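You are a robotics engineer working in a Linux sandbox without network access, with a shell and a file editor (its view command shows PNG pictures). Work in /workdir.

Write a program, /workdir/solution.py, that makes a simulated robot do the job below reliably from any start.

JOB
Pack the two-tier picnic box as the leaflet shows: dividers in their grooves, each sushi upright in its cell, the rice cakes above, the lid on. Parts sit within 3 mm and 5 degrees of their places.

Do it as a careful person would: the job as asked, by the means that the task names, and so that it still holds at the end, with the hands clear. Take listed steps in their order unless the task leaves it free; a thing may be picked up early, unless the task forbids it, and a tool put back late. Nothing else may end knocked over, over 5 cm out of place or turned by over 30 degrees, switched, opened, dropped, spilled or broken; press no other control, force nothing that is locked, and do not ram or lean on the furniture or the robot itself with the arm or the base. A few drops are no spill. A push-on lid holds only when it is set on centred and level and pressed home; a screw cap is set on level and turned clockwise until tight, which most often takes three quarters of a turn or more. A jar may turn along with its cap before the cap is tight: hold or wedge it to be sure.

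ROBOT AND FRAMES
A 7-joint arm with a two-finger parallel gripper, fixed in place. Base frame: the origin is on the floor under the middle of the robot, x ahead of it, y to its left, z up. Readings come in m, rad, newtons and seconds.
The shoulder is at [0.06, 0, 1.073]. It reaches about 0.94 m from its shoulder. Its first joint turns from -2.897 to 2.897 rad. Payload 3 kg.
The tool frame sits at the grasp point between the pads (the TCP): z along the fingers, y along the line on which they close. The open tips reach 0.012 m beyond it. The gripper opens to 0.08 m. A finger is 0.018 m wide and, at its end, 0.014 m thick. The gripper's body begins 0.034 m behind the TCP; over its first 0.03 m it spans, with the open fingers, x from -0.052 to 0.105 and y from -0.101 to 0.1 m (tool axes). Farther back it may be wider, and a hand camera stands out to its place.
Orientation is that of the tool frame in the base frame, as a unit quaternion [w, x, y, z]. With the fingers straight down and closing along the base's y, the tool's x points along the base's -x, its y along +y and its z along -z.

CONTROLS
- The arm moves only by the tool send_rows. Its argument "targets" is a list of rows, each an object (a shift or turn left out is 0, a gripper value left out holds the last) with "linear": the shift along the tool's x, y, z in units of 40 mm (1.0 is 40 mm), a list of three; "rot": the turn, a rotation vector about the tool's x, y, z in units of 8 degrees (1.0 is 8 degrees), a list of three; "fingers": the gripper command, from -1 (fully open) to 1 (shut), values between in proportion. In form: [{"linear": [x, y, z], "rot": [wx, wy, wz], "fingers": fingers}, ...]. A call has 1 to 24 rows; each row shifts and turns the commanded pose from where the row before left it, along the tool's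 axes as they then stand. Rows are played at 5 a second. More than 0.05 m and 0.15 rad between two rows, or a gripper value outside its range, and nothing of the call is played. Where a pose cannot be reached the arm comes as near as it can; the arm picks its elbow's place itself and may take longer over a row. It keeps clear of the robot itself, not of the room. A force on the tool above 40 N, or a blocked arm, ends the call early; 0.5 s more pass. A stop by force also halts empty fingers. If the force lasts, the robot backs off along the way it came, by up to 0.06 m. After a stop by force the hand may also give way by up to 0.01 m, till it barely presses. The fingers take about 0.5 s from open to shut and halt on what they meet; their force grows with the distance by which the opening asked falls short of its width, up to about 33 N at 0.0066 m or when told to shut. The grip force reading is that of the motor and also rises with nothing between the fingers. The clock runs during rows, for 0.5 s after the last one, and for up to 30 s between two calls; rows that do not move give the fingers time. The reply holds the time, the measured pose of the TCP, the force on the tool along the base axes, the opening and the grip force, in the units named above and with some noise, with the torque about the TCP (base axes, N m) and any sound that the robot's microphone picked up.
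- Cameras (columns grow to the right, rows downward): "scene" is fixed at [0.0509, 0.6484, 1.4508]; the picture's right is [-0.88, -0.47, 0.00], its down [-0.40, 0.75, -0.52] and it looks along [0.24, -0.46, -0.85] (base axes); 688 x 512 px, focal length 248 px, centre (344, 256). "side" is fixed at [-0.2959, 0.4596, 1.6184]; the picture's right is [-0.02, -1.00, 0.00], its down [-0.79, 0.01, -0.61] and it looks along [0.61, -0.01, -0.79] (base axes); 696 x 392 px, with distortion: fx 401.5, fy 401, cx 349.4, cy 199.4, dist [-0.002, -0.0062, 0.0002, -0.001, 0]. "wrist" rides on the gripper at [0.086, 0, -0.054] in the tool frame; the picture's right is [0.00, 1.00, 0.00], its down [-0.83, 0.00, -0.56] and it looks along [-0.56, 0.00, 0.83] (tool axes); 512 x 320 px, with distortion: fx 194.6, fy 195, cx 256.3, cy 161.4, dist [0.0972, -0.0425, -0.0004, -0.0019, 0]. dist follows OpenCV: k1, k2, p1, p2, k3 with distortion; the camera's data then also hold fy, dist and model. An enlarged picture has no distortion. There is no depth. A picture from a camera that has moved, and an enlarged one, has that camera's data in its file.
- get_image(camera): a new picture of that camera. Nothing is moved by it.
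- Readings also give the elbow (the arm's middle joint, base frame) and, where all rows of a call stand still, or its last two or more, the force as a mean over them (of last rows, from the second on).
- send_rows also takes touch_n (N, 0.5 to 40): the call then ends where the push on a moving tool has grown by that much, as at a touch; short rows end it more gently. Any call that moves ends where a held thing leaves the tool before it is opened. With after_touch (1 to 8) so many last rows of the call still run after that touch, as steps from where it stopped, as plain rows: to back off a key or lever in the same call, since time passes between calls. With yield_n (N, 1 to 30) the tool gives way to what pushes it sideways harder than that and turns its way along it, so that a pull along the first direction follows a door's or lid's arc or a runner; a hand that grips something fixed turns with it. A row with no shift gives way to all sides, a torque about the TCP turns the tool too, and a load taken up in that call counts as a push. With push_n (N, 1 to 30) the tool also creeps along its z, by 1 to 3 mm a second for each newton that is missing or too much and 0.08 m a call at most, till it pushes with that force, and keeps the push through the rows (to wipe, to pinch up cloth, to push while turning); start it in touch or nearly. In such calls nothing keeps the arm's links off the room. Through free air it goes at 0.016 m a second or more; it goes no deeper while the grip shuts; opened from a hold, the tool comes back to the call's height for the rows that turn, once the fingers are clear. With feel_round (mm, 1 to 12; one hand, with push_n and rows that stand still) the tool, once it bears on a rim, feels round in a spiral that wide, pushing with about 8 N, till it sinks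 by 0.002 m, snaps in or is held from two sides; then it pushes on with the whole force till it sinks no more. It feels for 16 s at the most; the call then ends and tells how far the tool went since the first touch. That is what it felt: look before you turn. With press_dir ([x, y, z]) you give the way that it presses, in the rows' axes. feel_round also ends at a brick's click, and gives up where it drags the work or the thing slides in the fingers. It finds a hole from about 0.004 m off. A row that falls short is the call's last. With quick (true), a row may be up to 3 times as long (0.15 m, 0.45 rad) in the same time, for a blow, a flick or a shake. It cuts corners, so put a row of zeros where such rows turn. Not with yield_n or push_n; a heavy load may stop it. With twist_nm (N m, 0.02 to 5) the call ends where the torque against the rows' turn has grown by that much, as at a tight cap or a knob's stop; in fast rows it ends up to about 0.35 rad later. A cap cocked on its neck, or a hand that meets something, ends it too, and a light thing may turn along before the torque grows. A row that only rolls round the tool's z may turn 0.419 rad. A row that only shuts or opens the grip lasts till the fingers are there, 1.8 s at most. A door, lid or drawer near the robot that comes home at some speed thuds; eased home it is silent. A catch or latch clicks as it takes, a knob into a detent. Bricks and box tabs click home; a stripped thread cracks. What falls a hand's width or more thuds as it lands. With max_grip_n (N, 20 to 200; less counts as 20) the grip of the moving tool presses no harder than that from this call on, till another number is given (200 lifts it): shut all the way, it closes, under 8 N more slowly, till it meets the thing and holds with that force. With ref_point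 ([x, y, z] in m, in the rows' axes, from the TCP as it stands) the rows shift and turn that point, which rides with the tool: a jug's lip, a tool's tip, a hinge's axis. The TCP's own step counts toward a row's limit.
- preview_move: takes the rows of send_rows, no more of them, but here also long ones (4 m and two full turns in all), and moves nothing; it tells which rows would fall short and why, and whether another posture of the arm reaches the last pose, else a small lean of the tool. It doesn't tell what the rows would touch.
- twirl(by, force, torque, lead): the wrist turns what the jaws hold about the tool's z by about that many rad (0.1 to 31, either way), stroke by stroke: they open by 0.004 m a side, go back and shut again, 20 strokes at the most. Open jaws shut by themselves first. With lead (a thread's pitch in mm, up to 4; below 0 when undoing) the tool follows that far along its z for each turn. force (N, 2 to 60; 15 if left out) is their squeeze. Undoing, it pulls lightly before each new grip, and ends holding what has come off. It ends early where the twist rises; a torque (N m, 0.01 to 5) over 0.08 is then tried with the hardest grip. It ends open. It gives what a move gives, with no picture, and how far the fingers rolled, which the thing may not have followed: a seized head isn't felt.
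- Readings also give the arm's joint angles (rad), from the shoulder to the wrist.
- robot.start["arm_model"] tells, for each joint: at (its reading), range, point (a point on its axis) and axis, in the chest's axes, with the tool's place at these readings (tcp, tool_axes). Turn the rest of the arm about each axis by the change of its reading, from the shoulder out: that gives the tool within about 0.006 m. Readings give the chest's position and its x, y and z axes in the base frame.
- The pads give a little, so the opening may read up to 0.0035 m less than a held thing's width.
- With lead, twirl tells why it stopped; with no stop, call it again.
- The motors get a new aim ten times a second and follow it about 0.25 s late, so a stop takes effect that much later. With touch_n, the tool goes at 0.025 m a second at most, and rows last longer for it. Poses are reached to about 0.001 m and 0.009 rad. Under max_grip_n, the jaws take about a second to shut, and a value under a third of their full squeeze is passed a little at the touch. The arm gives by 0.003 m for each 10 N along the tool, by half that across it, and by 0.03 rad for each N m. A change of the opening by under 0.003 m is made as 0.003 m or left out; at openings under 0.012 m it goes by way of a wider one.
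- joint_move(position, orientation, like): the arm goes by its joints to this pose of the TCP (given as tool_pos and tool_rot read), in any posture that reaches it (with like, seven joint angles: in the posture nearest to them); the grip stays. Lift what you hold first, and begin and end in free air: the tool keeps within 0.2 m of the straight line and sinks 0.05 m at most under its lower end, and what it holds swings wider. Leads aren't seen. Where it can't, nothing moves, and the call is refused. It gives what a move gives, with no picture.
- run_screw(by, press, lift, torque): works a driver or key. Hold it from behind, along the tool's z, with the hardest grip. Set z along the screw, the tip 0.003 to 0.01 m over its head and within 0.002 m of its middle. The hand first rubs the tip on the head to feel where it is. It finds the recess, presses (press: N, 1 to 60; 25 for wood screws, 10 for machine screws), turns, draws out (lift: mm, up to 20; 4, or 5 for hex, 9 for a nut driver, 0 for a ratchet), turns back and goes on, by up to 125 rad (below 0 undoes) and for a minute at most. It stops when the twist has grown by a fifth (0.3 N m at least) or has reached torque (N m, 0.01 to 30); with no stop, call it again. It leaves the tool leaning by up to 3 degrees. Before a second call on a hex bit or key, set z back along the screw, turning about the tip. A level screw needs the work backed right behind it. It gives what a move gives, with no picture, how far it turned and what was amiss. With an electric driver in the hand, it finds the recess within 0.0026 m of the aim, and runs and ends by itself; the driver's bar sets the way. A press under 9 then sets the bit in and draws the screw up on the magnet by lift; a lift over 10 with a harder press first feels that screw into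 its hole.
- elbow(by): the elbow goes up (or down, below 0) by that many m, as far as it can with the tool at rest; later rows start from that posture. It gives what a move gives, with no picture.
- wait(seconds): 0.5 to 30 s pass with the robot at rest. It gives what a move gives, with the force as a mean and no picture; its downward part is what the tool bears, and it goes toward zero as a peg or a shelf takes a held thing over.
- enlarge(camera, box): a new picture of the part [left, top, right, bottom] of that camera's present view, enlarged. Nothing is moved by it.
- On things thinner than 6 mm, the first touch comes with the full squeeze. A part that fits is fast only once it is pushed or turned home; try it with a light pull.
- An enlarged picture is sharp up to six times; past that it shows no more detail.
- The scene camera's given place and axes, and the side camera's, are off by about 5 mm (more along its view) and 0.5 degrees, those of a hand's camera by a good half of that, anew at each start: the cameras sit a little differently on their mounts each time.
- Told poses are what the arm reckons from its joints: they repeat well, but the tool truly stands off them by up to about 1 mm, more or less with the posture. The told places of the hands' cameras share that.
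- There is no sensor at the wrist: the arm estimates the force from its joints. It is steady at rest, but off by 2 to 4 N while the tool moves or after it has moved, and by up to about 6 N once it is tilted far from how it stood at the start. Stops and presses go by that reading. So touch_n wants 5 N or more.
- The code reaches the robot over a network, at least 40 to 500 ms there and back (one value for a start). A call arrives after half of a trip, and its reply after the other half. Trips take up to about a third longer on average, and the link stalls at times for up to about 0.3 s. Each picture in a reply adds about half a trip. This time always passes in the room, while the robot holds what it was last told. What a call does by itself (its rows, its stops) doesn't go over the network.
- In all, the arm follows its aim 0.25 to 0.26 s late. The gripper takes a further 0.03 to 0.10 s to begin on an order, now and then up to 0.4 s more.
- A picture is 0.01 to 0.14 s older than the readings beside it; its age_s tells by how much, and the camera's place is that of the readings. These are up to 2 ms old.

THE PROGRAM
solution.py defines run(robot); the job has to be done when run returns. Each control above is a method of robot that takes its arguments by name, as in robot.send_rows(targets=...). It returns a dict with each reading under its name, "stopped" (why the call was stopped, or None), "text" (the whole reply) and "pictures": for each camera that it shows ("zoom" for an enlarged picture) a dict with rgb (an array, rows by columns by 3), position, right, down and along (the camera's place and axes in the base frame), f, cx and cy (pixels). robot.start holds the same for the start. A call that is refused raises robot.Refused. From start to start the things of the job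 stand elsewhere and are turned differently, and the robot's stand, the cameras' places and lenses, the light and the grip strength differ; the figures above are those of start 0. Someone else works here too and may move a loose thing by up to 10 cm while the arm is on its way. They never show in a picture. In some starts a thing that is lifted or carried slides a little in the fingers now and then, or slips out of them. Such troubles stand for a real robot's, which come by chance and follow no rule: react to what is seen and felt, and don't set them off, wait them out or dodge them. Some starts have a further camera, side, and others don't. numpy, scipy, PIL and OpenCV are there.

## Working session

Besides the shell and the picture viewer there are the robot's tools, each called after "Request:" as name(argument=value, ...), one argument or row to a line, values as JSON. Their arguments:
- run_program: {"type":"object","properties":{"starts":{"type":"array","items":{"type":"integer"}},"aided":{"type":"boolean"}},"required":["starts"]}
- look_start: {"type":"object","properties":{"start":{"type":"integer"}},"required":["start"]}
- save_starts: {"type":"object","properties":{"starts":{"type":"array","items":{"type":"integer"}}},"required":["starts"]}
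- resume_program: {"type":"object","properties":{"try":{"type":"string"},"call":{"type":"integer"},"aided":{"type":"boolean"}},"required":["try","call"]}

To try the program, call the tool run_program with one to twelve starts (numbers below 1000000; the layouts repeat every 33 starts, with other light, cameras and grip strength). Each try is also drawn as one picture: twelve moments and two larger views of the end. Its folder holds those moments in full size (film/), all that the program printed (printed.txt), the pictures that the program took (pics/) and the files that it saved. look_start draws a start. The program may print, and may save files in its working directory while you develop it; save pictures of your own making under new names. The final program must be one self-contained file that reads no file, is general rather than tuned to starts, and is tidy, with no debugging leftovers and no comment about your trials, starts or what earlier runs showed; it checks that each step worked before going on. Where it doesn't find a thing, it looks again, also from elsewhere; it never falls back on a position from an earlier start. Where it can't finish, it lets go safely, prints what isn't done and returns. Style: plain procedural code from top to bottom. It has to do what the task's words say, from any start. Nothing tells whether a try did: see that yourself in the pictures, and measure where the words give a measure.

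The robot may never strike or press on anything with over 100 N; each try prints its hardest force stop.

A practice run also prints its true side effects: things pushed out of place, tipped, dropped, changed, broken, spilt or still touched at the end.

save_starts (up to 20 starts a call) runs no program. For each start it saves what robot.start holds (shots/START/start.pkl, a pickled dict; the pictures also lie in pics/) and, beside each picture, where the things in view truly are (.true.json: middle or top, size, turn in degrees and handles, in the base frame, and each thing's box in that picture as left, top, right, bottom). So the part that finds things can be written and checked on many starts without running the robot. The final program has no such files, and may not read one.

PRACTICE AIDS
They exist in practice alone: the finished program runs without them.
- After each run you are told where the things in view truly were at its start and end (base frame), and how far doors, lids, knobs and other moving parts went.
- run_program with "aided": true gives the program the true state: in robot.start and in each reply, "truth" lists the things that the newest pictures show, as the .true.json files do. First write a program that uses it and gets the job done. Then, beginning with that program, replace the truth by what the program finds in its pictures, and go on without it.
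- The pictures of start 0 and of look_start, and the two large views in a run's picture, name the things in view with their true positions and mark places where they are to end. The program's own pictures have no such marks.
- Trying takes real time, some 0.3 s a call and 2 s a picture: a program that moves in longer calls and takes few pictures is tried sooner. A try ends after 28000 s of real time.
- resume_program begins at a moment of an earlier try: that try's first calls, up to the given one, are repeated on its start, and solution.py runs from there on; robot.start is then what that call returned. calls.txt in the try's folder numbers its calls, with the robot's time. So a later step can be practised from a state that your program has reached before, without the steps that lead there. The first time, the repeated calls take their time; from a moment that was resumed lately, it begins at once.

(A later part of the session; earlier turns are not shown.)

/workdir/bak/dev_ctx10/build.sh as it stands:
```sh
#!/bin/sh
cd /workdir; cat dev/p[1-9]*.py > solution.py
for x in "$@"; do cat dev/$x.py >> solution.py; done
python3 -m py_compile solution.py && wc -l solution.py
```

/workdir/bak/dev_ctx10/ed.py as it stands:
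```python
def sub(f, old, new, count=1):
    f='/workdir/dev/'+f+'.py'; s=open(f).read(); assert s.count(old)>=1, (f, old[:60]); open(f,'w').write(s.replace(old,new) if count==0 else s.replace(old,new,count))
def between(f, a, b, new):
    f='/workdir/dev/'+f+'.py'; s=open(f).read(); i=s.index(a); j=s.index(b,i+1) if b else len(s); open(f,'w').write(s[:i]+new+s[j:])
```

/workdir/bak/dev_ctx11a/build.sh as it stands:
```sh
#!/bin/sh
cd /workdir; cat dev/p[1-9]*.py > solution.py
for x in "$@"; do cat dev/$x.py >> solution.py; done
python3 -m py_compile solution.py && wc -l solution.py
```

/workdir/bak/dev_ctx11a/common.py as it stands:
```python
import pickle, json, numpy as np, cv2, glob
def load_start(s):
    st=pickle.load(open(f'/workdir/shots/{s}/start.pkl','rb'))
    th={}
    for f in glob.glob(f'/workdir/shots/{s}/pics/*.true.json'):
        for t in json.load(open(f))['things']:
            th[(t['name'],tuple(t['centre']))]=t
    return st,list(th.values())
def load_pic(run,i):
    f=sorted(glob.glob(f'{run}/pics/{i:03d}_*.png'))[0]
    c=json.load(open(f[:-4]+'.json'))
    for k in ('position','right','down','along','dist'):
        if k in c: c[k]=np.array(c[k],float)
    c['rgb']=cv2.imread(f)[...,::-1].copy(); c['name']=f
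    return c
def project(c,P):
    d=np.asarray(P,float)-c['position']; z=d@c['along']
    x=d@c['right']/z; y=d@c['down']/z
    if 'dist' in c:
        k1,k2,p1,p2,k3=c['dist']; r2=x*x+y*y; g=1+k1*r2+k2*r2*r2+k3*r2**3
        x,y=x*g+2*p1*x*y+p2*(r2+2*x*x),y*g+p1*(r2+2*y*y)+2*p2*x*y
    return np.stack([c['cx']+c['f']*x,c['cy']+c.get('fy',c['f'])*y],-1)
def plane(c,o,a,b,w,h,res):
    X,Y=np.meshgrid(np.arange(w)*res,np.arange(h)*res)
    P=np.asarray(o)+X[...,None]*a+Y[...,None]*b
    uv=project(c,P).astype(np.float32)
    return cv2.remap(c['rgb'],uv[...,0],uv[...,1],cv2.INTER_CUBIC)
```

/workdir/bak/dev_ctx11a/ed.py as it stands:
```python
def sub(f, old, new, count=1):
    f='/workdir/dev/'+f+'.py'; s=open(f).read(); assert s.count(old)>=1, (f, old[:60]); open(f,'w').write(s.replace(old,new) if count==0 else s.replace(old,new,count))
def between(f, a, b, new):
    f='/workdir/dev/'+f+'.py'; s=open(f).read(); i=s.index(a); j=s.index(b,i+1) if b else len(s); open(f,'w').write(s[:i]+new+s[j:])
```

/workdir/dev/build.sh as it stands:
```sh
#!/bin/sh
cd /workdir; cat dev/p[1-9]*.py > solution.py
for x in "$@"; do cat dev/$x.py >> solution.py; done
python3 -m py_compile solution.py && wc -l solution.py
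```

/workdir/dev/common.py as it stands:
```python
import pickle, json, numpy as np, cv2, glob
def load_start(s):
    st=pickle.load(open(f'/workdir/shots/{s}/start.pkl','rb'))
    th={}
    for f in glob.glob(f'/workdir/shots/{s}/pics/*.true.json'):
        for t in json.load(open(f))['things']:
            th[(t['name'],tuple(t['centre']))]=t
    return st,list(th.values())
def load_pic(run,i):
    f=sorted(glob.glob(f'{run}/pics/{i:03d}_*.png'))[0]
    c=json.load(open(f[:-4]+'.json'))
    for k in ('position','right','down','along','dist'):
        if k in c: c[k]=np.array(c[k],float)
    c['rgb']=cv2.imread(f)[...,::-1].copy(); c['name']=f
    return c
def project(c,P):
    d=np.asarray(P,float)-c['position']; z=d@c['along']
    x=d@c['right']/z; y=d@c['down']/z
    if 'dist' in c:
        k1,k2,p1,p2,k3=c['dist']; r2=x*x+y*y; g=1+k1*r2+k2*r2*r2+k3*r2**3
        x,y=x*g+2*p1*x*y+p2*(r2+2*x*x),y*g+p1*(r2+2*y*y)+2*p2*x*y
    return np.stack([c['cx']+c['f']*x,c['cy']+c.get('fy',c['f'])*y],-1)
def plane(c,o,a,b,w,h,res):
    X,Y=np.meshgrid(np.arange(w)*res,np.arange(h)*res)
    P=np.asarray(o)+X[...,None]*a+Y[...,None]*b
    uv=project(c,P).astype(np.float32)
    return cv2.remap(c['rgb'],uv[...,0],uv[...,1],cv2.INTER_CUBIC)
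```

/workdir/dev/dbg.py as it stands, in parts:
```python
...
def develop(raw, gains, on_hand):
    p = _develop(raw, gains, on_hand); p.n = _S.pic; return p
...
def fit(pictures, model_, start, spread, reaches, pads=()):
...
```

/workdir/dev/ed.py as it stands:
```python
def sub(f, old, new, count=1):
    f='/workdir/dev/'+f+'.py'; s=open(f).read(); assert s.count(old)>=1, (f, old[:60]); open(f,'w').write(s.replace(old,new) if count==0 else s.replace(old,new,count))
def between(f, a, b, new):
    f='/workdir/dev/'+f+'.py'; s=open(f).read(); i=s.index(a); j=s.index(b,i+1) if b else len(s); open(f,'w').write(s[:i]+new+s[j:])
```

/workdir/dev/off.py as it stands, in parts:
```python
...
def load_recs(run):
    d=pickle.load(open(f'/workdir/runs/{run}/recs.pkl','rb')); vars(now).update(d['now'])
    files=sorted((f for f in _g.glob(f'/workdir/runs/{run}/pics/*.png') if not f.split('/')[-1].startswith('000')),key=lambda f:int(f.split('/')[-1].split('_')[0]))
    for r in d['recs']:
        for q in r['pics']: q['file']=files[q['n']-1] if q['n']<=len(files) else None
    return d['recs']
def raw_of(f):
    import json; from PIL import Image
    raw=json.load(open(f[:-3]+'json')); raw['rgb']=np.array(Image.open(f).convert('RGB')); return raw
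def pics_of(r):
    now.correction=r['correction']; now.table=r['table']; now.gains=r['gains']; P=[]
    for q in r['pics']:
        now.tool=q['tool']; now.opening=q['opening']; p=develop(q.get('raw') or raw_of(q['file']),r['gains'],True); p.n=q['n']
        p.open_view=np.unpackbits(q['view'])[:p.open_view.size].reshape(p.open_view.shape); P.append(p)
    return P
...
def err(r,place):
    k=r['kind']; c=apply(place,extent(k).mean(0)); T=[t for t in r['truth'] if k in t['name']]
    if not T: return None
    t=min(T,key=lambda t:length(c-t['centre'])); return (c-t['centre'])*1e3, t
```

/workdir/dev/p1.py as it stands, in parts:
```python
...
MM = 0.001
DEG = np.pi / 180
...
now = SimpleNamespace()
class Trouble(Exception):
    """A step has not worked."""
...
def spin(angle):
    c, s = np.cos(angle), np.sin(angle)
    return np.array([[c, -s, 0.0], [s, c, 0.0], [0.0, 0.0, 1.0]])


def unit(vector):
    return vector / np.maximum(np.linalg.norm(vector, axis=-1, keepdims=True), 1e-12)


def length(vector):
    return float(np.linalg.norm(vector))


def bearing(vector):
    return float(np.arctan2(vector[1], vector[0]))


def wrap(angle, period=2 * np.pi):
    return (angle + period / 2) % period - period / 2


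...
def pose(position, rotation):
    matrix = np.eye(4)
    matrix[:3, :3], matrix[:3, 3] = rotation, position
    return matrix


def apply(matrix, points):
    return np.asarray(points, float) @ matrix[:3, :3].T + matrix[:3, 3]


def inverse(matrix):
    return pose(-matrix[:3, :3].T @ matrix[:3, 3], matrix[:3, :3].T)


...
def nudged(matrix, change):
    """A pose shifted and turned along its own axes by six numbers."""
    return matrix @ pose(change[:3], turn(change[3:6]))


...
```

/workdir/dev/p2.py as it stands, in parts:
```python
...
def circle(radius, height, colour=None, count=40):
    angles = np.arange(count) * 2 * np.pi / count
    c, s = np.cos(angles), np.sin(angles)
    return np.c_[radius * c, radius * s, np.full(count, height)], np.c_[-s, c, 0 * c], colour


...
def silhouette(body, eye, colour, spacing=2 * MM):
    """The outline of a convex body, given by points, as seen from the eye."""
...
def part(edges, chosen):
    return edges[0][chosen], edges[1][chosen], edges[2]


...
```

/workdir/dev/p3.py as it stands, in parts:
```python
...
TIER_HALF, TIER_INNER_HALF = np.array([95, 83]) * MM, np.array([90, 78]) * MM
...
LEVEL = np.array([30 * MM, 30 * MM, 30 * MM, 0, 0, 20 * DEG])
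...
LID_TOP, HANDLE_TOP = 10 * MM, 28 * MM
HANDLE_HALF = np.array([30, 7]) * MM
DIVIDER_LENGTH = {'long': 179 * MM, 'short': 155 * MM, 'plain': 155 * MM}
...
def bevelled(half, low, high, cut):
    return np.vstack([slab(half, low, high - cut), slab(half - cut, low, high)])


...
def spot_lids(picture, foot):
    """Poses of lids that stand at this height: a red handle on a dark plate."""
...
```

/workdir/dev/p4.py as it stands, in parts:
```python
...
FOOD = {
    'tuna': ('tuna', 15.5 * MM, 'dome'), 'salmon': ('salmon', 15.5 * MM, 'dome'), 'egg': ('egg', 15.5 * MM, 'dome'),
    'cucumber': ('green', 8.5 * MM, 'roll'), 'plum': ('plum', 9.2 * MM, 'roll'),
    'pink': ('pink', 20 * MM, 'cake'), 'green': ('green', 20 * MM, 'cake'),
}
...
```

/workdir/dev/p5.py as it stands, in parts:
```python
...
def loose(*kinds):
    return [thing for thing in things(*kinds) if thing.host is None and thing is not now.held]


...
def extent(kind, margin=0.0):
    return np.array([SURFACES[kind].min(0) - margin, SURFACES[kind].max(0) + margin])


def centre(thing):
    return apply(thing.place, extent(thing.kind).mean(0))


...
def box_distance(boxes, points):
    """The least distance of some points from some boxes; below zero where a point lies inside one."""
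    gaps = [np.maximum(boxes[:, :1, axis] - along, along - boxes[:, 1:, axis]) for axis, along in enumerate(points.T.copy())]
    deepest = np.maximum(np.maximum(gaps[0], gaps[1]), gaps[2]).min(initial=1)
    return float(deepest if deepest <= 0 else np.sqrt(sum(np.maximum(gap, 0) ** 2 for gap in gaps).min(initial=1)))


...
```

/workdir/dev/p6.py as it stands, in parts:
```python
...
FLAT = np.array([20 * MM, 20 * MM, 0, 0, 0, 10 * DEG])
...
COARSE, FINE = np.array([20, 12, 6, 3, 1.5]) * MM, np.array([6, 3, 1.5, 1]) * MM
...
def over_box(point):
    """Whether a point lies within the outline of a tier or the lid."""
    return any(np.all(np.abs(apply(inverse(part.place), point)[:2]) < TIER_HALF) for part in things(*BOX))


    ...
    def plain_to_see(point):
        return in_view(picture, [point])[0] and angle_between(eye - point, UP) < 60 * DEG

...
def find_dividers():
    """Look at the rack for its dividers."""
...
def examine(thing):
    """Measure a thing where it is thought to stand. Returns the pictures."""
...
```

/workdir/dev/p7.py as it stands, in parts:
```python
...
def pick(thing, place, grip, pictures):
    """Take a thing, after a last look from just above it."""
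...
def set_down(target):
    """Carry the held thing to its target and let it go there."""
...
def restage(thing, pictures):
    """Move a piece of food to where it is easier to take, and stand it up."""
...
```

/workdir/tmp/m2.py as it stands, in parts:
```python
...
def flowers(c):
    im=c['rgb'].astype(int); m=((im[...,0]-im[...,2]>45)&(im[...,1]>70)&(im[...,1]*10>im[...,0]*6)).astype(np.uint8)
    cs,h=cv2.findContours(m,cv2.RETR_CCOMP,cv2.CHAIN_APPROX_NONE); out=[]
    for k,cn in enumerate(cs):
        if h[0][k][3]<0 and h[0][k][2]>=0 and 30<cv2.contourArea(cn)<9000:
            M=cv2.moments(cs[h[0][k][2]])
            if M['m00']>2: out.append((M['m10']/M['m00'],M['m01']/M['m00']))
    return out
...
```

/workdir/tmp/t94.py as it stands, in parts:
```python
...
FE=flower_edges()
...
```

View /workdir/tmp/m.png

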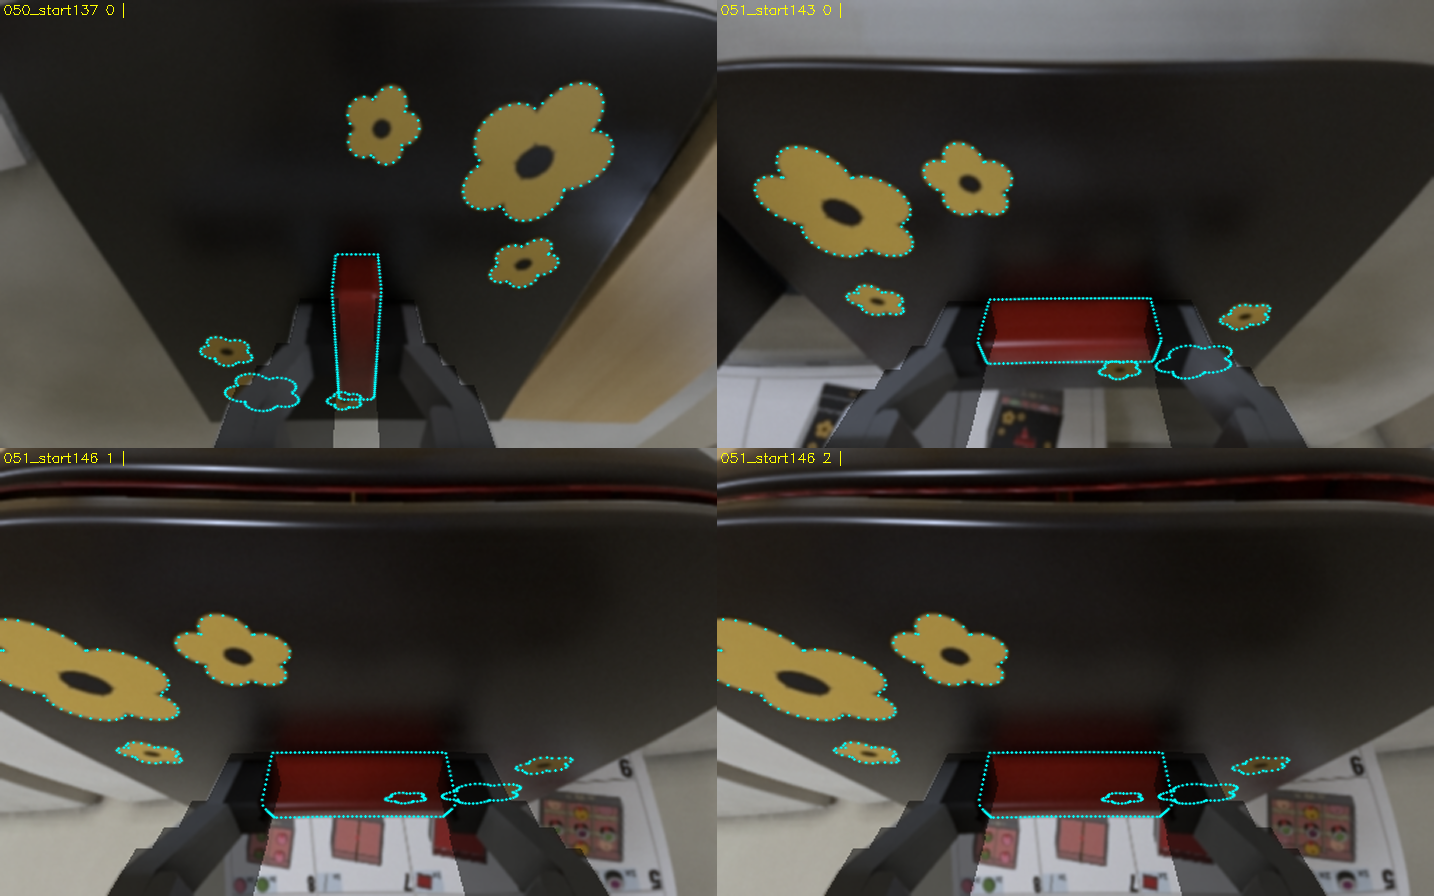

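```bash
cd /workdir; cat > tmp/t95.py <<'E'
src=open('/workdir/tmp/t94.py').read().split('print(sum')[0]; exec(src)
old=lid_edges
def new(eye): return old(eye)+FE
rng=np.random.default_rng(0); E={}
for run in sorted(glob.glob('/workdir/runs/05[01]_*')):
    run=run.split('/')[-1]
    for r in [r for r in load_recs(run) if r['tag'] in('examine','inspect') and r['kind']=='lid']:
        P=pics_of(r)
        pert=[np.r_[unit(rng.normal(size=2))*d*MM,0,0,0,rng.normal()*6*DEG] for d in (10,18,25)]
        for name,m in (('old',old),('new',new)):
            if r['tag']=='examine': pl,sh=fit(P,m,r['start'],FLAT,FINE)
            else: pl,sh=fit(P,m,r['start'],[3*MM]*3+[2*DEG]*3,np.r_[10*MM,FINE])
            e,t=err(r,pl); E.setdefault((r['tag'],name),[]).append([*e,wrap(bearing(pl[:3,0])/DEG-t['yaw'],180),sh])
            E.setdefault((r['tag'],name,'conv'),[]).append([length((fit(P[:1],m,nudged(pl,q),FLAT,COARSE)[0]-pl)[:3,3])>3*MM for q in pert])
    # wide views
    files=sorted((f for f in glob.glob(f'/workdir/runs/{run}/pics/*wrist.png')),key=lambda f:int(f.split('/')[-1].split('_')[0]))[2:9]
    now.correction=np.eye(4)
    for name,m in (('old',old),('new',new)):
        lid_edges=m; import off; off.lid_edges=m
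        n=[spot_lids(develop(raw_of(f),now.gains,False),now.table) for f in files]
        A=[p[:2,3] for q in n for p in q]
        E.setdefault(('spot',name),[]).append([len(A),np.ptp(A,0).max()*1e3 if A else 0])
    lid_edges=off.lid_edges=old
for k in E:
    v=np.array(E[k],float); print(k,'rms',np.sqrt(np.mean(v**2,0)),'mean',v.mean(0),'min',v.min(0),'max',v.max(0))
E
time python3 tmp/t95.py
```

```text
('examine', 'old') rms [0.5992 0.5043 0.5304 0.3081 0.7712] mean [ 0.0279 -0.2876 -0.184   0.0466  0.7667] min [-0.8588 -1.1099 -1.1038 -0.5656  0.5251] max [1.3241 0.6161 0.5618 0.5482 0.8896]
('examine', 'old', 'conv') rms [0.     0.     0.4564] mean [0.     0.     0.2083] min [0. 0. 0.] max [0. 0. 1.]
('examine', 'new') rms [0.5988 0.4955 0.5304 0.2966 0.8072] mean [ 0.0146 -0.2542 -0.184   0.0594  0.8025] min [-0.8056 -1.229  -1.1038 -0.4809  0.5462] max [1.5047 0.6778 0.5618 0.5401 0.9158]
('examine', 'new', 'conv') rms [0.  0.  0.5] mean [0.   0.   0.25] min [0. 0. 0.] max [0. 0. 1.]
('inspect', 'old') rms [0.4121 0.4539 0.9566 0.2511 0.8265] mean [-0.1059 -0.133  -0.8275  0.0602  0.8252] min [-0.8538 -1.3966 -1.8337 -0.3073  0.6802] max [ 0.6105  0.735  -0.0658  0.4816  0.8852]
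('inspect', 'old', 'conv') rms [0.     0.4082 0.7638] mean [0.     0.1667 0.5833] min [0. 0. 0.] max [0. 1. 1.]
('inspect', 'new') rms [0.3946 0.4491 1.0031 0.2289 0.8869] mean [-0.0948 -0.1147 -0.8976  0.0722  0.8854] min [-0.8542 -1.3741 -1.8775 -0.2475  0.738 ] max [ 0.6584  0.7897 -0.0352  0.4595  0.9442]
('inspect', 'new', 'conv') rms [0.    0.    0.866] mean [0.   0.   0.75] min [0. 0. 0.] max [0. 0. 1.]
('spot', 'old') rms [2.0104 3.8096] mean [1.7083 2.5516] min [0. 0.] max [ 3.     12.1671]
('spot', 'new') rms [1.7678 2.6227] mean [1.375  1.7013] min [0. 0.] max [3.     5.8933]
real	0m36.319s
user	0m36.136s
sys	0m0.314s
```

```bash
cd /workdir; cat > tmp/e1.py <<'E'
import sys; sys.path.insert(0,'/workdir/dev')
from ed import sub
sub('p3','''LEAFLET_SIZE = np.array([420, 297]) * MM
''','''LEAFLET_SIZE = np.array([420, 297]) * MM

# The middles and radii (mm) of the gold flowers on one half of the lid; a half turn gives the others.
FLOWERS = ((-61.1, 46.85, 18.8), (-25.15, 56.15, 10.95), (-70.1, 6.2, 9.4))
''')
sub('p3','''def lid_edges(eye):
    return [silhouette(bevelled(TIER_HALF - 0.5 * MM, 4.7 * MM, LID_TOP, 2.2 * MM), eye, 'darkness', 4 * MM),
            silhouette(bevelled(HANDLE_HALF, 10.7 * MM, HANDLE_TOP, 1.5 * MM), eye, 'redness', 1.5 * MM)]
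''','''def petal_edges():
    for (x, y, radius), side in product(FLOWERS, (1, -1)):
        points, tangents, colour = circle(0.42 * radius, LID_TOP / MM, 'yellowness', int(1.3 * radius))
        for way in circle(1.0, 0.0, count=5)[0] @ spin(side * np.pi / 2).T:
            petal = (points + 0.58 * radius * way + [side * x, side * y, 0]) * MM
            yield part((petal, tangents, colour), points @ way > 0)


def lid_edges(eye):
    """The outlines of the plate and the handle and, from close by, of the flowers."""
    return [silhouette(bevelled(TIER_HALF - 0.5 * MM, 4.7 * MM, LID_TOP, 2.2 * MM), eye, 'darkness', 4 * MM),
            silhouette(bevelled(HANDLE_HALF, 10.7 * MM, HANDLE_TOP, 1.5 * MM), eye, 'redness', 1.5 * MM),
            *(petal_edges() if length(eye) < 0.18 else ())]
''')
sub('p6b','''    (circle(radius, LID_TOP / MM)[0] + side * np.array([x, y, 0])) * MM
    for (x, y, radius), side in product(((-61, 47, 24), (-25, 56, 14), (-70, 6, 14)), (1, -1))]''',
'''    (circle(radius + 4.5, LID_TOP / MM)[0] + side * np.array([x, y, 0])) * MM
    for (x, y, radius), side in product(FLOWERS, (1, -1))]''')
# A
sub('p6','''def notice_box(picture):''','''def in_rack(point):
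    """Whether a point lies at one of the loose dividers."""
    return any(box_distance(extent(divider.kind)[None], apply(inverse(divider.place), [point])) < 13 * MM
               for divider in loose(*DIVIDER_LENGTH))


def notice_box(picture):''')
sub('p6','''plain_to_see(middle) and not over_box(middle):''','''plain_to_see(middle) and not (over_box(middle) or in_rack(middle)):''')
sub('p6','''    find_dividers()
    now.outline =''','''    find_dividers()
    now.things = [thing for thing in now.things if thing.kind not in FOOD or not in_rack(centre(thing))]
    now.outline =''')
sub('p7','''    if grip is None:
        raise Trouble(f'the {thing.kind} piece cannot be taken')
    pick(thing, place, grip, pictures)
    set_down(target)
''','''    if grip is None:
        beside = min(set(loose(*FOOD)) - {thing}, key=lambda other: length(centre(other) - centre(thing)), default=None)
        if beside is not None and length(centre(beside) - centre(thing)) < 0.15:
            restage(beside, examine(beside))
        raise Trouble(f'the {thing.kind} piece cannot be taken')
    pick(thing, place, grip, pictures)
    set_down(target)
''')
# B
sub('p6','''def calibrate(tier):''','''def fit_tier(tier, pictures):
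    """Fit a roughly known tier both ways round, as its sides differ little. Returns the pose and its match."""
    starts = tier.place, tier.place @ pose([0, 0, 0], spin(np.pi / 2))
    return max((fit(pictures, tier_edges, start, LEVEL, COARSE) for start in starts), key=lambda result: result[1])


def calibrate(tier):''')
sub('p6','''    place, share = fit(pictures, tier_edges, tier.place, LEVEL, np.r_[COARSE, MM], [pads])''',
'''    place, share = fit(pictures, tier_edges, fit_tier(tier, pictures)[0], LEVEL, np.r_[COARSE, MM], [pads])''')
sub('p6','''    far.place, share = fit(pictures[far], tier_edges, far.place, LEVEL, COARSE)''','''    far.place, share = fit_tier(far, pictures[far])''')
E
python3 tmp/e1.py; cat dev/p5.py | sed -n 1,255p
```

```text
# ---------------------------------------------------------------- what stands where, and the room between

@dataclass(eq=False)
class Thing:
    kind: str
    place: np.ndarray
    host: object = None     # the tier in or on which it has been set
    home: object = None     # where it last stood on the table or the rack
    astray: bool = False    # it has fallen, or is not where it was
    checked: bool = False   # it has been seen to sit right in the box


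def ring_points(half, height, spacing):
    return np.vstack([points for points, _, _ in rectangle(half, height, None, spacing)])


def sheet_points(half, height, spacing):
    x, y = np.meshgrid(*(np.linspace(-size, size, round(2 * size / spacing) + 1) for size in half))
    return np.c_[x.ravel(), y.ravel(), np.full(x.size, height)]


def surface_points(kind):
    """Points on those parts of a thing that the hand could run into."""
    if kind in FOOD:
        return BODIES[FOOD[kind][2]]
    if kind in DIVIDER_LENGTH:
        return np.vstack([ring_points([DIVIDER_LENGTH[kind] / 2, DIVIDER_THICKNESS / 2], height, spacing)
                          for height, spacing in ((DIVIDER_HEIGHT, 1.5 * MM), (12 * MM, 4 * MM), (0, 20 * MM))])
    if kind == 'lid':
        return np.vstack([sheet_points(TIER_HALF, LID_TOP, 7 * MM), sheet_points(HANDLE_HALF, HANDLE_TOP, 3 * MM),
                          ring_points(TIER_HALF, LID_TOP, 2 * MM), ring_points(TIER_HALF, 0, 20 * MM)])
    ribs = [(0, TIER_INNER_HALF[1] - 3 * MM)] if kind == 'upper' else [
        (SHORT_GROOVE, TIER_INNER_HALF[1] - 3 * MM), (TIER_INNER_HALF[0] - 3 * MM, LONG_GROOVE)]
    return np.vstack([ring_points(TIER_INNER_HALF, TIER_HEIGHT, MM), ring_points(TIER_HALF, TIER_HEIGHT, 2 * MM),
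                      ring_points(TIER_INNER_HALF, 32 * MM, 4 * MM), sheet_points(TIER_INNER_HALF, TIER_FLOOR, 12 * MM)]
                     + [ring_points(TIER_HALF, height * MM, 5 * MM) for height in (0, 17, 34)]
                     + [sheet_points([4 * MM, 4 * MM], RIB_TOP, 4 * MM) + [x * a, y * b, 0]
                        for (x, y), a, b in product(ribs, (1, -1), (1, -1))])


SURFACES = {kind: surface_points(kind) for kind in [*FOOD, *DIVIDER_LENGTH, 'lid', 'lower', 'upper']}


def things(*kinds):
    return [thing for thing in now.things if thing.kind in kinds]


def loose(*kinds):
    return [thing for thing in things(*kinds) if thing.host is None and thing is not now.held]


def base(thing):
    return thing if thing.host is None else base(thing.host)


def stack(thing):
    """A thing and all that moves with it."""
    return [other for other in now.things if base(other) is base(thing)]


def relocate(thing, place):
    change = place @ np.linalg.inv(thing.place)
    for other in stack(thing):
        other.place = change @ other.place


def extent(kind, margin=0.0):
    return np.array([SURFACES[kind].min(0) - margin, SURFACES[kind].max(0) + margin])


def centre(thing):
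    return apply(thing.place, extent(thing.kind).mean(0))


def bottom(kind, place):
    return apply(place, SURFACES[kind])[:, 2].min()


def tilt(place):
    return angle_between(place[:3, 2], UP)


def carried():
    """The pose of the held thing."""
    return now.tool @ inverse(now.grip)


def obstacles(*but):
    return np.vstack([now.leaflet, now.rails] + [apply(thing.place, SURFACES[thing.kind]) for thing in now.things
                                                 if thing not in but and base(thing) is not now.held])


def around(points, centre, close=0.07, far=0.26):
    """All the points close to a place, and some of those farther off."""
    distance = np.linalg.norm(points[:, :2] - centre[:2], axis=1)
    return np.vstack([points[distance < close], points[(distance >= close) & (distance < far)][::3]])


def box_distance(boxes, points):
    """The least distance of some points from some boxes; below zero where a point lies inside one."""
    gaps = [np.maximum(boxes[:, :1, axis] - along, along - boxes[:, 1:, axis]) for axis, along in enumerate(points.T.copy())]
    deepest = np.maximum(np.maximum(gaps[0], gaps[1]), gaps[2]).min(initial=1)
    return float(deepest if deepest <= 0 else np.sqrt(sum(np.maximum(gap, 0) ** 2 for gap in gaps).min(initial=1)))


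def lowest(tool, boxes):
    """The height of the lowest corner of some of the hand's boxes."""
    slope = tool[2, :3] * [1, -np.sign(tool[2, 1]), 1]
    return tool[2, 3] + np.minimum(boxes[:, 0] * slope, boxes[:, 1] * slope).sum(1).min()


def clearance(tool, opening, points, floor=None, load=None):
    """The least distance of the hand, the wrist and a load from the points and from a level floor."""
    floor = now.table if floor is None else floor
    boxes, local, wrist = hand_boxes(opening), apply(inverse(tool), points), wrist_state(tool)[2]
    local[:, 1] = np.abs(local[:, 1])
    room = min(box_distance(boxes, local[local[:, 2] < 0.04]), lowest(tool, boxes) - floor,
               min(np.linalg.norm(points - wrist, axis=1).min(initial=1), wrist[2] - floor) - WRIST_RADIUS)
    if load is not None:
        place, box = tool @ inverse(now.grip), extent(load.kind)
        room = min(room, box_distance(box[None], apply(inverse(place), points)),
                   apply(place, corners(*box))[:, 2].min() - floor)
    return room


def strain(tools, spare=5 * MM):
    """How awkward tool poses are for the arm; infinite beyond its reach."""
    distance, twist, _ = wrist_state(tools)
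    lean = np.arccos(np.clip(-tools[..., 2, 2], -1, 1))
    end_stop = np.minimum(twist - TWIST_MIN, TWIST_MAX - twist)
    cost = ((lean / (30 * DEG)) ** 2 + np.maximum(0, 1 - (WRIST_FAR - distance) / 0.03) ** 2
            + np.maximum(0, 1 - end_stop / (20 * DEG)) + 0.08 * np.abs(twist - wrist_state(now.tool)[1]))
    possible = (distance > WRIST_NEAR) & (distance < WRIST_FAR - spare) & (end_stop > spare * 10) & (lean < 56 * DEG)
    return np.where(possible, cost, np.inf)


def best_tool(tools, extra, opening, points, ample, least, bound=np.inf, spare=5 * MM):
    """The easiest of these tool poses that leaves room for the hand, as (cost, index)."""
    costs, best = strain(tools, spare) + extra, (bound, None)
    for index in np.argsort(costs):
        if costs[index] >= best[0]:
            break
        room = clearance(tools[index], opening, points)
        cost = costs[index] + 3 * max(0, (ample - room) / (ample - least)) ** 2
        if room >= least and cost < best[0]:
            best = cost, index
    return best if best[1] is not None else (np.inf, None)


# ---------------------------------------------------------------- travelling and looking

def lifted(tool, height, pull=0.0):
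    """The pose at another height, drawn toward the robot by pull."""
    toward = unit((now.shoulder - tool[:3, 3]) * [1, 1, 0])
    return within_reach(pose(tool[:3, 3] + (height - tool[2, 3]) * UP + pull * toward, tool[:3, :3]))


def route(goal, opening):
    """Stations of the lowest way up, across and down that keeps clear of everything."""
    points, start = obstacles(), now.tool

    def free(a, b, margin, floor=None):
        return all(clearance(tool, opening, around(points, tool[:3, 3], far=0.32), floor, now.held) > margin
                   for tool in map(within_reach, line(a, b, 0.015)))

    ends = [min(clearance(tool, opening, points, None, now.held), 8 * MM) - 1.5 * MM for tool in (start, goal)]
    far = length((goal - start)[:2, 3]) > 0.03
    for rise, pull in product((0, 0.015, 0.03, 0.05, 0.08, 0.12, 0.17, 0.24), (0, 0.1)):
        height = max(start[2, 3], goal[2, 3]) + rise
        over = [lifted(start, height), lifted(start, height, pull), lifted(goal, height, pull), lifted(goal, height)]
        if (all(free(a, b, 12 * MM, now.table + 0.045 * far) for a, b in zip(over, over[1:]))
                and free(start, over[0], ends[0]) and free(over[3], goal, ends[1])):
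            return [start, *over, goal]
    raise Trouble('there is no free way for the hand')


def unwind():
    """High over the table, bring the arm back to its plain posture with the elbow up."""
    heading = bearing(now.tool[:3, 3] - now.shoulder)
    high = pose([*(now.shoulder + 0.45 * spin(heading)[:, 0])[:2], now.table + 0.42], hand(heading))
    follow(line(now.tool, lifted(now.tool, high[2, 3])) + line(lifted(now.tool, high[2, 3]), high))
    keep(now.robot.joint_move(position=high[:3, 3].tolist(), like=[heading, -0.3, 0, 2.2, 0, 1.0, 0],
                              orientation=np.roll(Rotation.from_matrix(high[:3, :3]).as_quat(), 1).tolist()))


def travel(goal, opening=None):
    """Go to a pose in free air. A stop on the way is a reason to check what is held."""
    for _ in range(4):
        if abs(now.joints[2]) > 0.8:
            keep(now.robot.elbow(by=0.2))
        if abs(now.joints[2]) > 1.4:
            unwind()
        stations = route(goal, max(now.opening, opening or 0))
        step = 0.028 if now.held is not None else 0.045
        path = [within_reach(tool) for a, b in zip(stations, stations[1:])
                if np.abs(a - b).max() > MM for tool in line(a, b, step)]
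        stopped = follow(path + [within_reach(goal)], opening)
        distance, angle = miss(within_reach(goal))
        if stopped and now.held is not None:
            check_grip()
        if not stopped and distance < 6 * MM and angle < 3 * DEG:
            return
    raise Trouble('the arm does not get to its pose')


def behind_box(point, eye):
    """Whether a tier hides a point on the table from an eye."""
    for tier in things(*TIERS):
        sight = apply(inverse(tier.place), np.linspace(point, eye, 60))
        if np.any(np.abs(sight[0, :2]) > TIER_HALF) and box_distance(extent(tier.kind)[None], sight) < 0:
            return True
    return False


def viewpoint(point, distance, slant=32 * DEG, headings=None, earlier=(), but=()):
    """A tool pose from which the camera sees a point well, and from another side than the earlier pictures."""
    options, points = [], around(obstacles(*but), point, far=0.4)
    headings = np.arange(0, 360, 15) * DEG if headings is None else headings
    for heading, farther in product(headings, (1, 1.3, 1.7)):
        way = np.sin(slant) * spin(heading)[:, 0] - np.cos(slant) * UP
        tool = within_reach(pose(point - farther * distance * way - hand(heading) @ now.mount[:3, 3], hand(heading)))
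        eye = tool @ now.mount
        sight = unit(point - eye[:3, 3])
        stray = angle_between(sight, way)
        alike = sum(max(0, 1 - angle_between(sight, point - camera(other)[:3, 3]) / (65 * DEG)) for other in earlier)
        if stray < 24 * DEG:
            cost = strain(lifted(tool, tool[2, 3], 0.03), 0) + 2 * stray + farther + 4 * alike
            options.append((cost, tool, sight))
    best, whole = (np.inf, None), around(obstacles(), point, far=0.4)
    for cost, tool, sight in sorted(options, key=lambda option: option[0]):
        if cost < best[0] and clearance(tool, FULL_OPENING, whole, None, now.held) > 15 * MM:
            ahead = (point - points) @ sight
            aside = np.linalg.norm(np.cross(points - point, sight), axis=1)[ahead > 8 * MM]
            cost += 3 * max(0, 1 - aside.min(initial=1) / (18 * MM)) + 6 * behind_box(point, apply(tool, now.mount[:3, 3]))
            best = min(best, (cost, tool), key=lambda option: option[0])
    if best[1] is None:
        raise Trouble('the camera cannot get a view')
    return best[1]


def hull(kind, margin):
    """Points whose convex outline takes in a thing of this kind."""
    if kind in FOOD:
        return FOOD_MIDDLE + (SURFACES[kind] - FOOD_MIDDLE) * (1 + margin / (15 * MM))
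    return corners(*extent(kind, margin))


def look(thing=None, margin=10 * MM):
    """A picture past what is held; with a thing, enlarged to where it is thought to be."""
    picture = take(None if thing is None else apply(thing.place, hull(thing.kind, margin)))
    if now.held is not None:
        cover(picture, apply(carried(), hull(now.held.kind, 3 * MM)), picture.open_view, 0)
    return picture
```

```bash
cd /workdir; cat > tmp/t96.py <<'E'
import sys; sys.path.insert(0,'/workdir/dev')
from off import *
import glob
out={}
for run in sorted(glob.glob('/workdir/runs/05[01]_*')):
    run=run.split('/')[-1]
    for r in [r for r in load_recs(run) if r['tag'] in('calibrate','survey')]:
        P=pics_of(r)
        if r['tag']=='calibrate': now.correction=np.eye(4)
        row=[]
        for C in (COARSE,COARSE[:3]):
            row+=[fit(P,tier_edges,s,LEVEL,C)[1] for s in (r['start'],r['start']@pose([0,0,0],spin(np.pi/2)))]
        out.setdefault(r['tag'],[]).append(row)
        if row[0]<row[1]+.2 or row[2]<row[3]+.2: print(run,r['tag'],np.round(row,2))
for k,v in out.items(): v=np.array(v); print(k,v.mean(0),v.min(0),v.max(0))
E
time python3 tmp/t96.py
```

```text
050_start118 calibrate [0.31 0.23 0.65 0.32]
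050_start134 calibrate [0.42 0.27 1.   0.57]
050_start135 calibrate [0.37 0.23 0.82 0.33]
050_start136 calibrate [0.32 0.18 0.75 0.35]
050_start141 calibrate [0.36 0.37 0.93 0.51]
050_start142 calibrate [0.32 0.23 0.74 0.35]
050_start99 calibrate [0.45 0.28 0.72 0.33]
051_start143 calibrate [0.46 0.37 0.99 0.46]
051_start145 calibrate [0.29 0.26 0.6  0.38]
051_start147 calibrate [0.36 0.21 0.92 0.41]
051_start148 calibrate [0.3  0.18 0.76 0.43]
051_start149 calibrate [0.26 0.24 0.74 0.37]
051_start149 survey [0.35 0.4  0.46 0.4 ]
051_start149 calibrate [0.3  0.24 0.74 0.28]
051_start151 calibrate [0.36 0.21 0.89 0.47]
051_start165 calibrate [0.35 0.28 1.   0.51]
calibrate [0.4283 0.2319 0.8666 0.3684] [0.2589 0.0551 0.5967 0.1756] [0.8125 0.3854 1.     0.5714]
survey [0.9589 0.3931 0.9784 0.42  ] [0.3498 0.0804 0.4601 0.2143] [1.     0.5675 1.     0.5685]
real	0m10.994s
user	0m10.944s
sys	0m0.157s
```

```bash
cd /workdir; cat > tmp/e1.py <<'E'
import sys; sys.path.insert(0,'/workdir/dev')
from ed import sub
sub('p6','''def fit_tier(tier, pictures):
    """Fit a roughly known tier both ways round, as its sides differ little. Returns the pose and its match."""
    starts = tier.place, tier.place @ pose([0, 0, 0], spin(np.pi / 2))
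    return max((fit(pictures, tier_edges, start, LEVEL, COARSE) for start in starts), key=lambda result: result[1])
''','''def rough_fit(tier, pictures):
    """A first pose of a tier, tried both ways round as its sides differ little."""
    starts = tier.place, tier.place @ pose([0, 0, 0], spin(np.pi / 2))
    return max((fit(pictures, tier_edges, start, LEVEL, COARSE[:3]) for start in starts), key=lambda pair: pair[1])[0]
''')
sub('p6','fit_tier(tier, pictures)[0]','rough_fit(tier, pictures)')
sub('p6','far.place, share = fit_tier(far, pictures[far])','far.place, share = fit(pictures[far], tier_edges, rough_fit(far, pictures[far]), LEVEL, COARSE)')
E
python3 tmp/e1.py; dev/build.sh dbg; grep -n "survey\|calibrate" runs/051_start149/log.txt | cut -c1-200
```

```text
2573 solution.py
1:[  45.2 c22 p11]   fit calibrate upper share 1.00 d[-2.   0.6 -8.8] r[-0.   0.   0.1] 
2:[  54.2 c26 p13]   fit survey upper share 0.35 d[-46.6   6.5  11.5] r[ 0.  -0.  -0.1] ERR[ 17.2  14.6 -24. ] tilt0 dyaw-90.0
3:[  54.2 c26 p13]   survey TROUBLE the views of a tier do not agree
5:[ 102.1 c49 p24]   fit calibrate upper share 1.00 d[-0.2 -2.5 -2.3] r[-0. -0.  0.] 
6:[ 110.6 c53 p26]   fit survey upper share 0.97 d[-1.2 -1.4  0.2] r[-0.  0.  0.] ERR[ 0.2 -0.9 -0.2] tilt0 dyaw0.1
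22:[ 115.9 c56 p28]  survey -> table 739.8 leaflet 2223 corr [-2.8 -2.8  2.9] [ 0.3 -0.1 -0.1]
```

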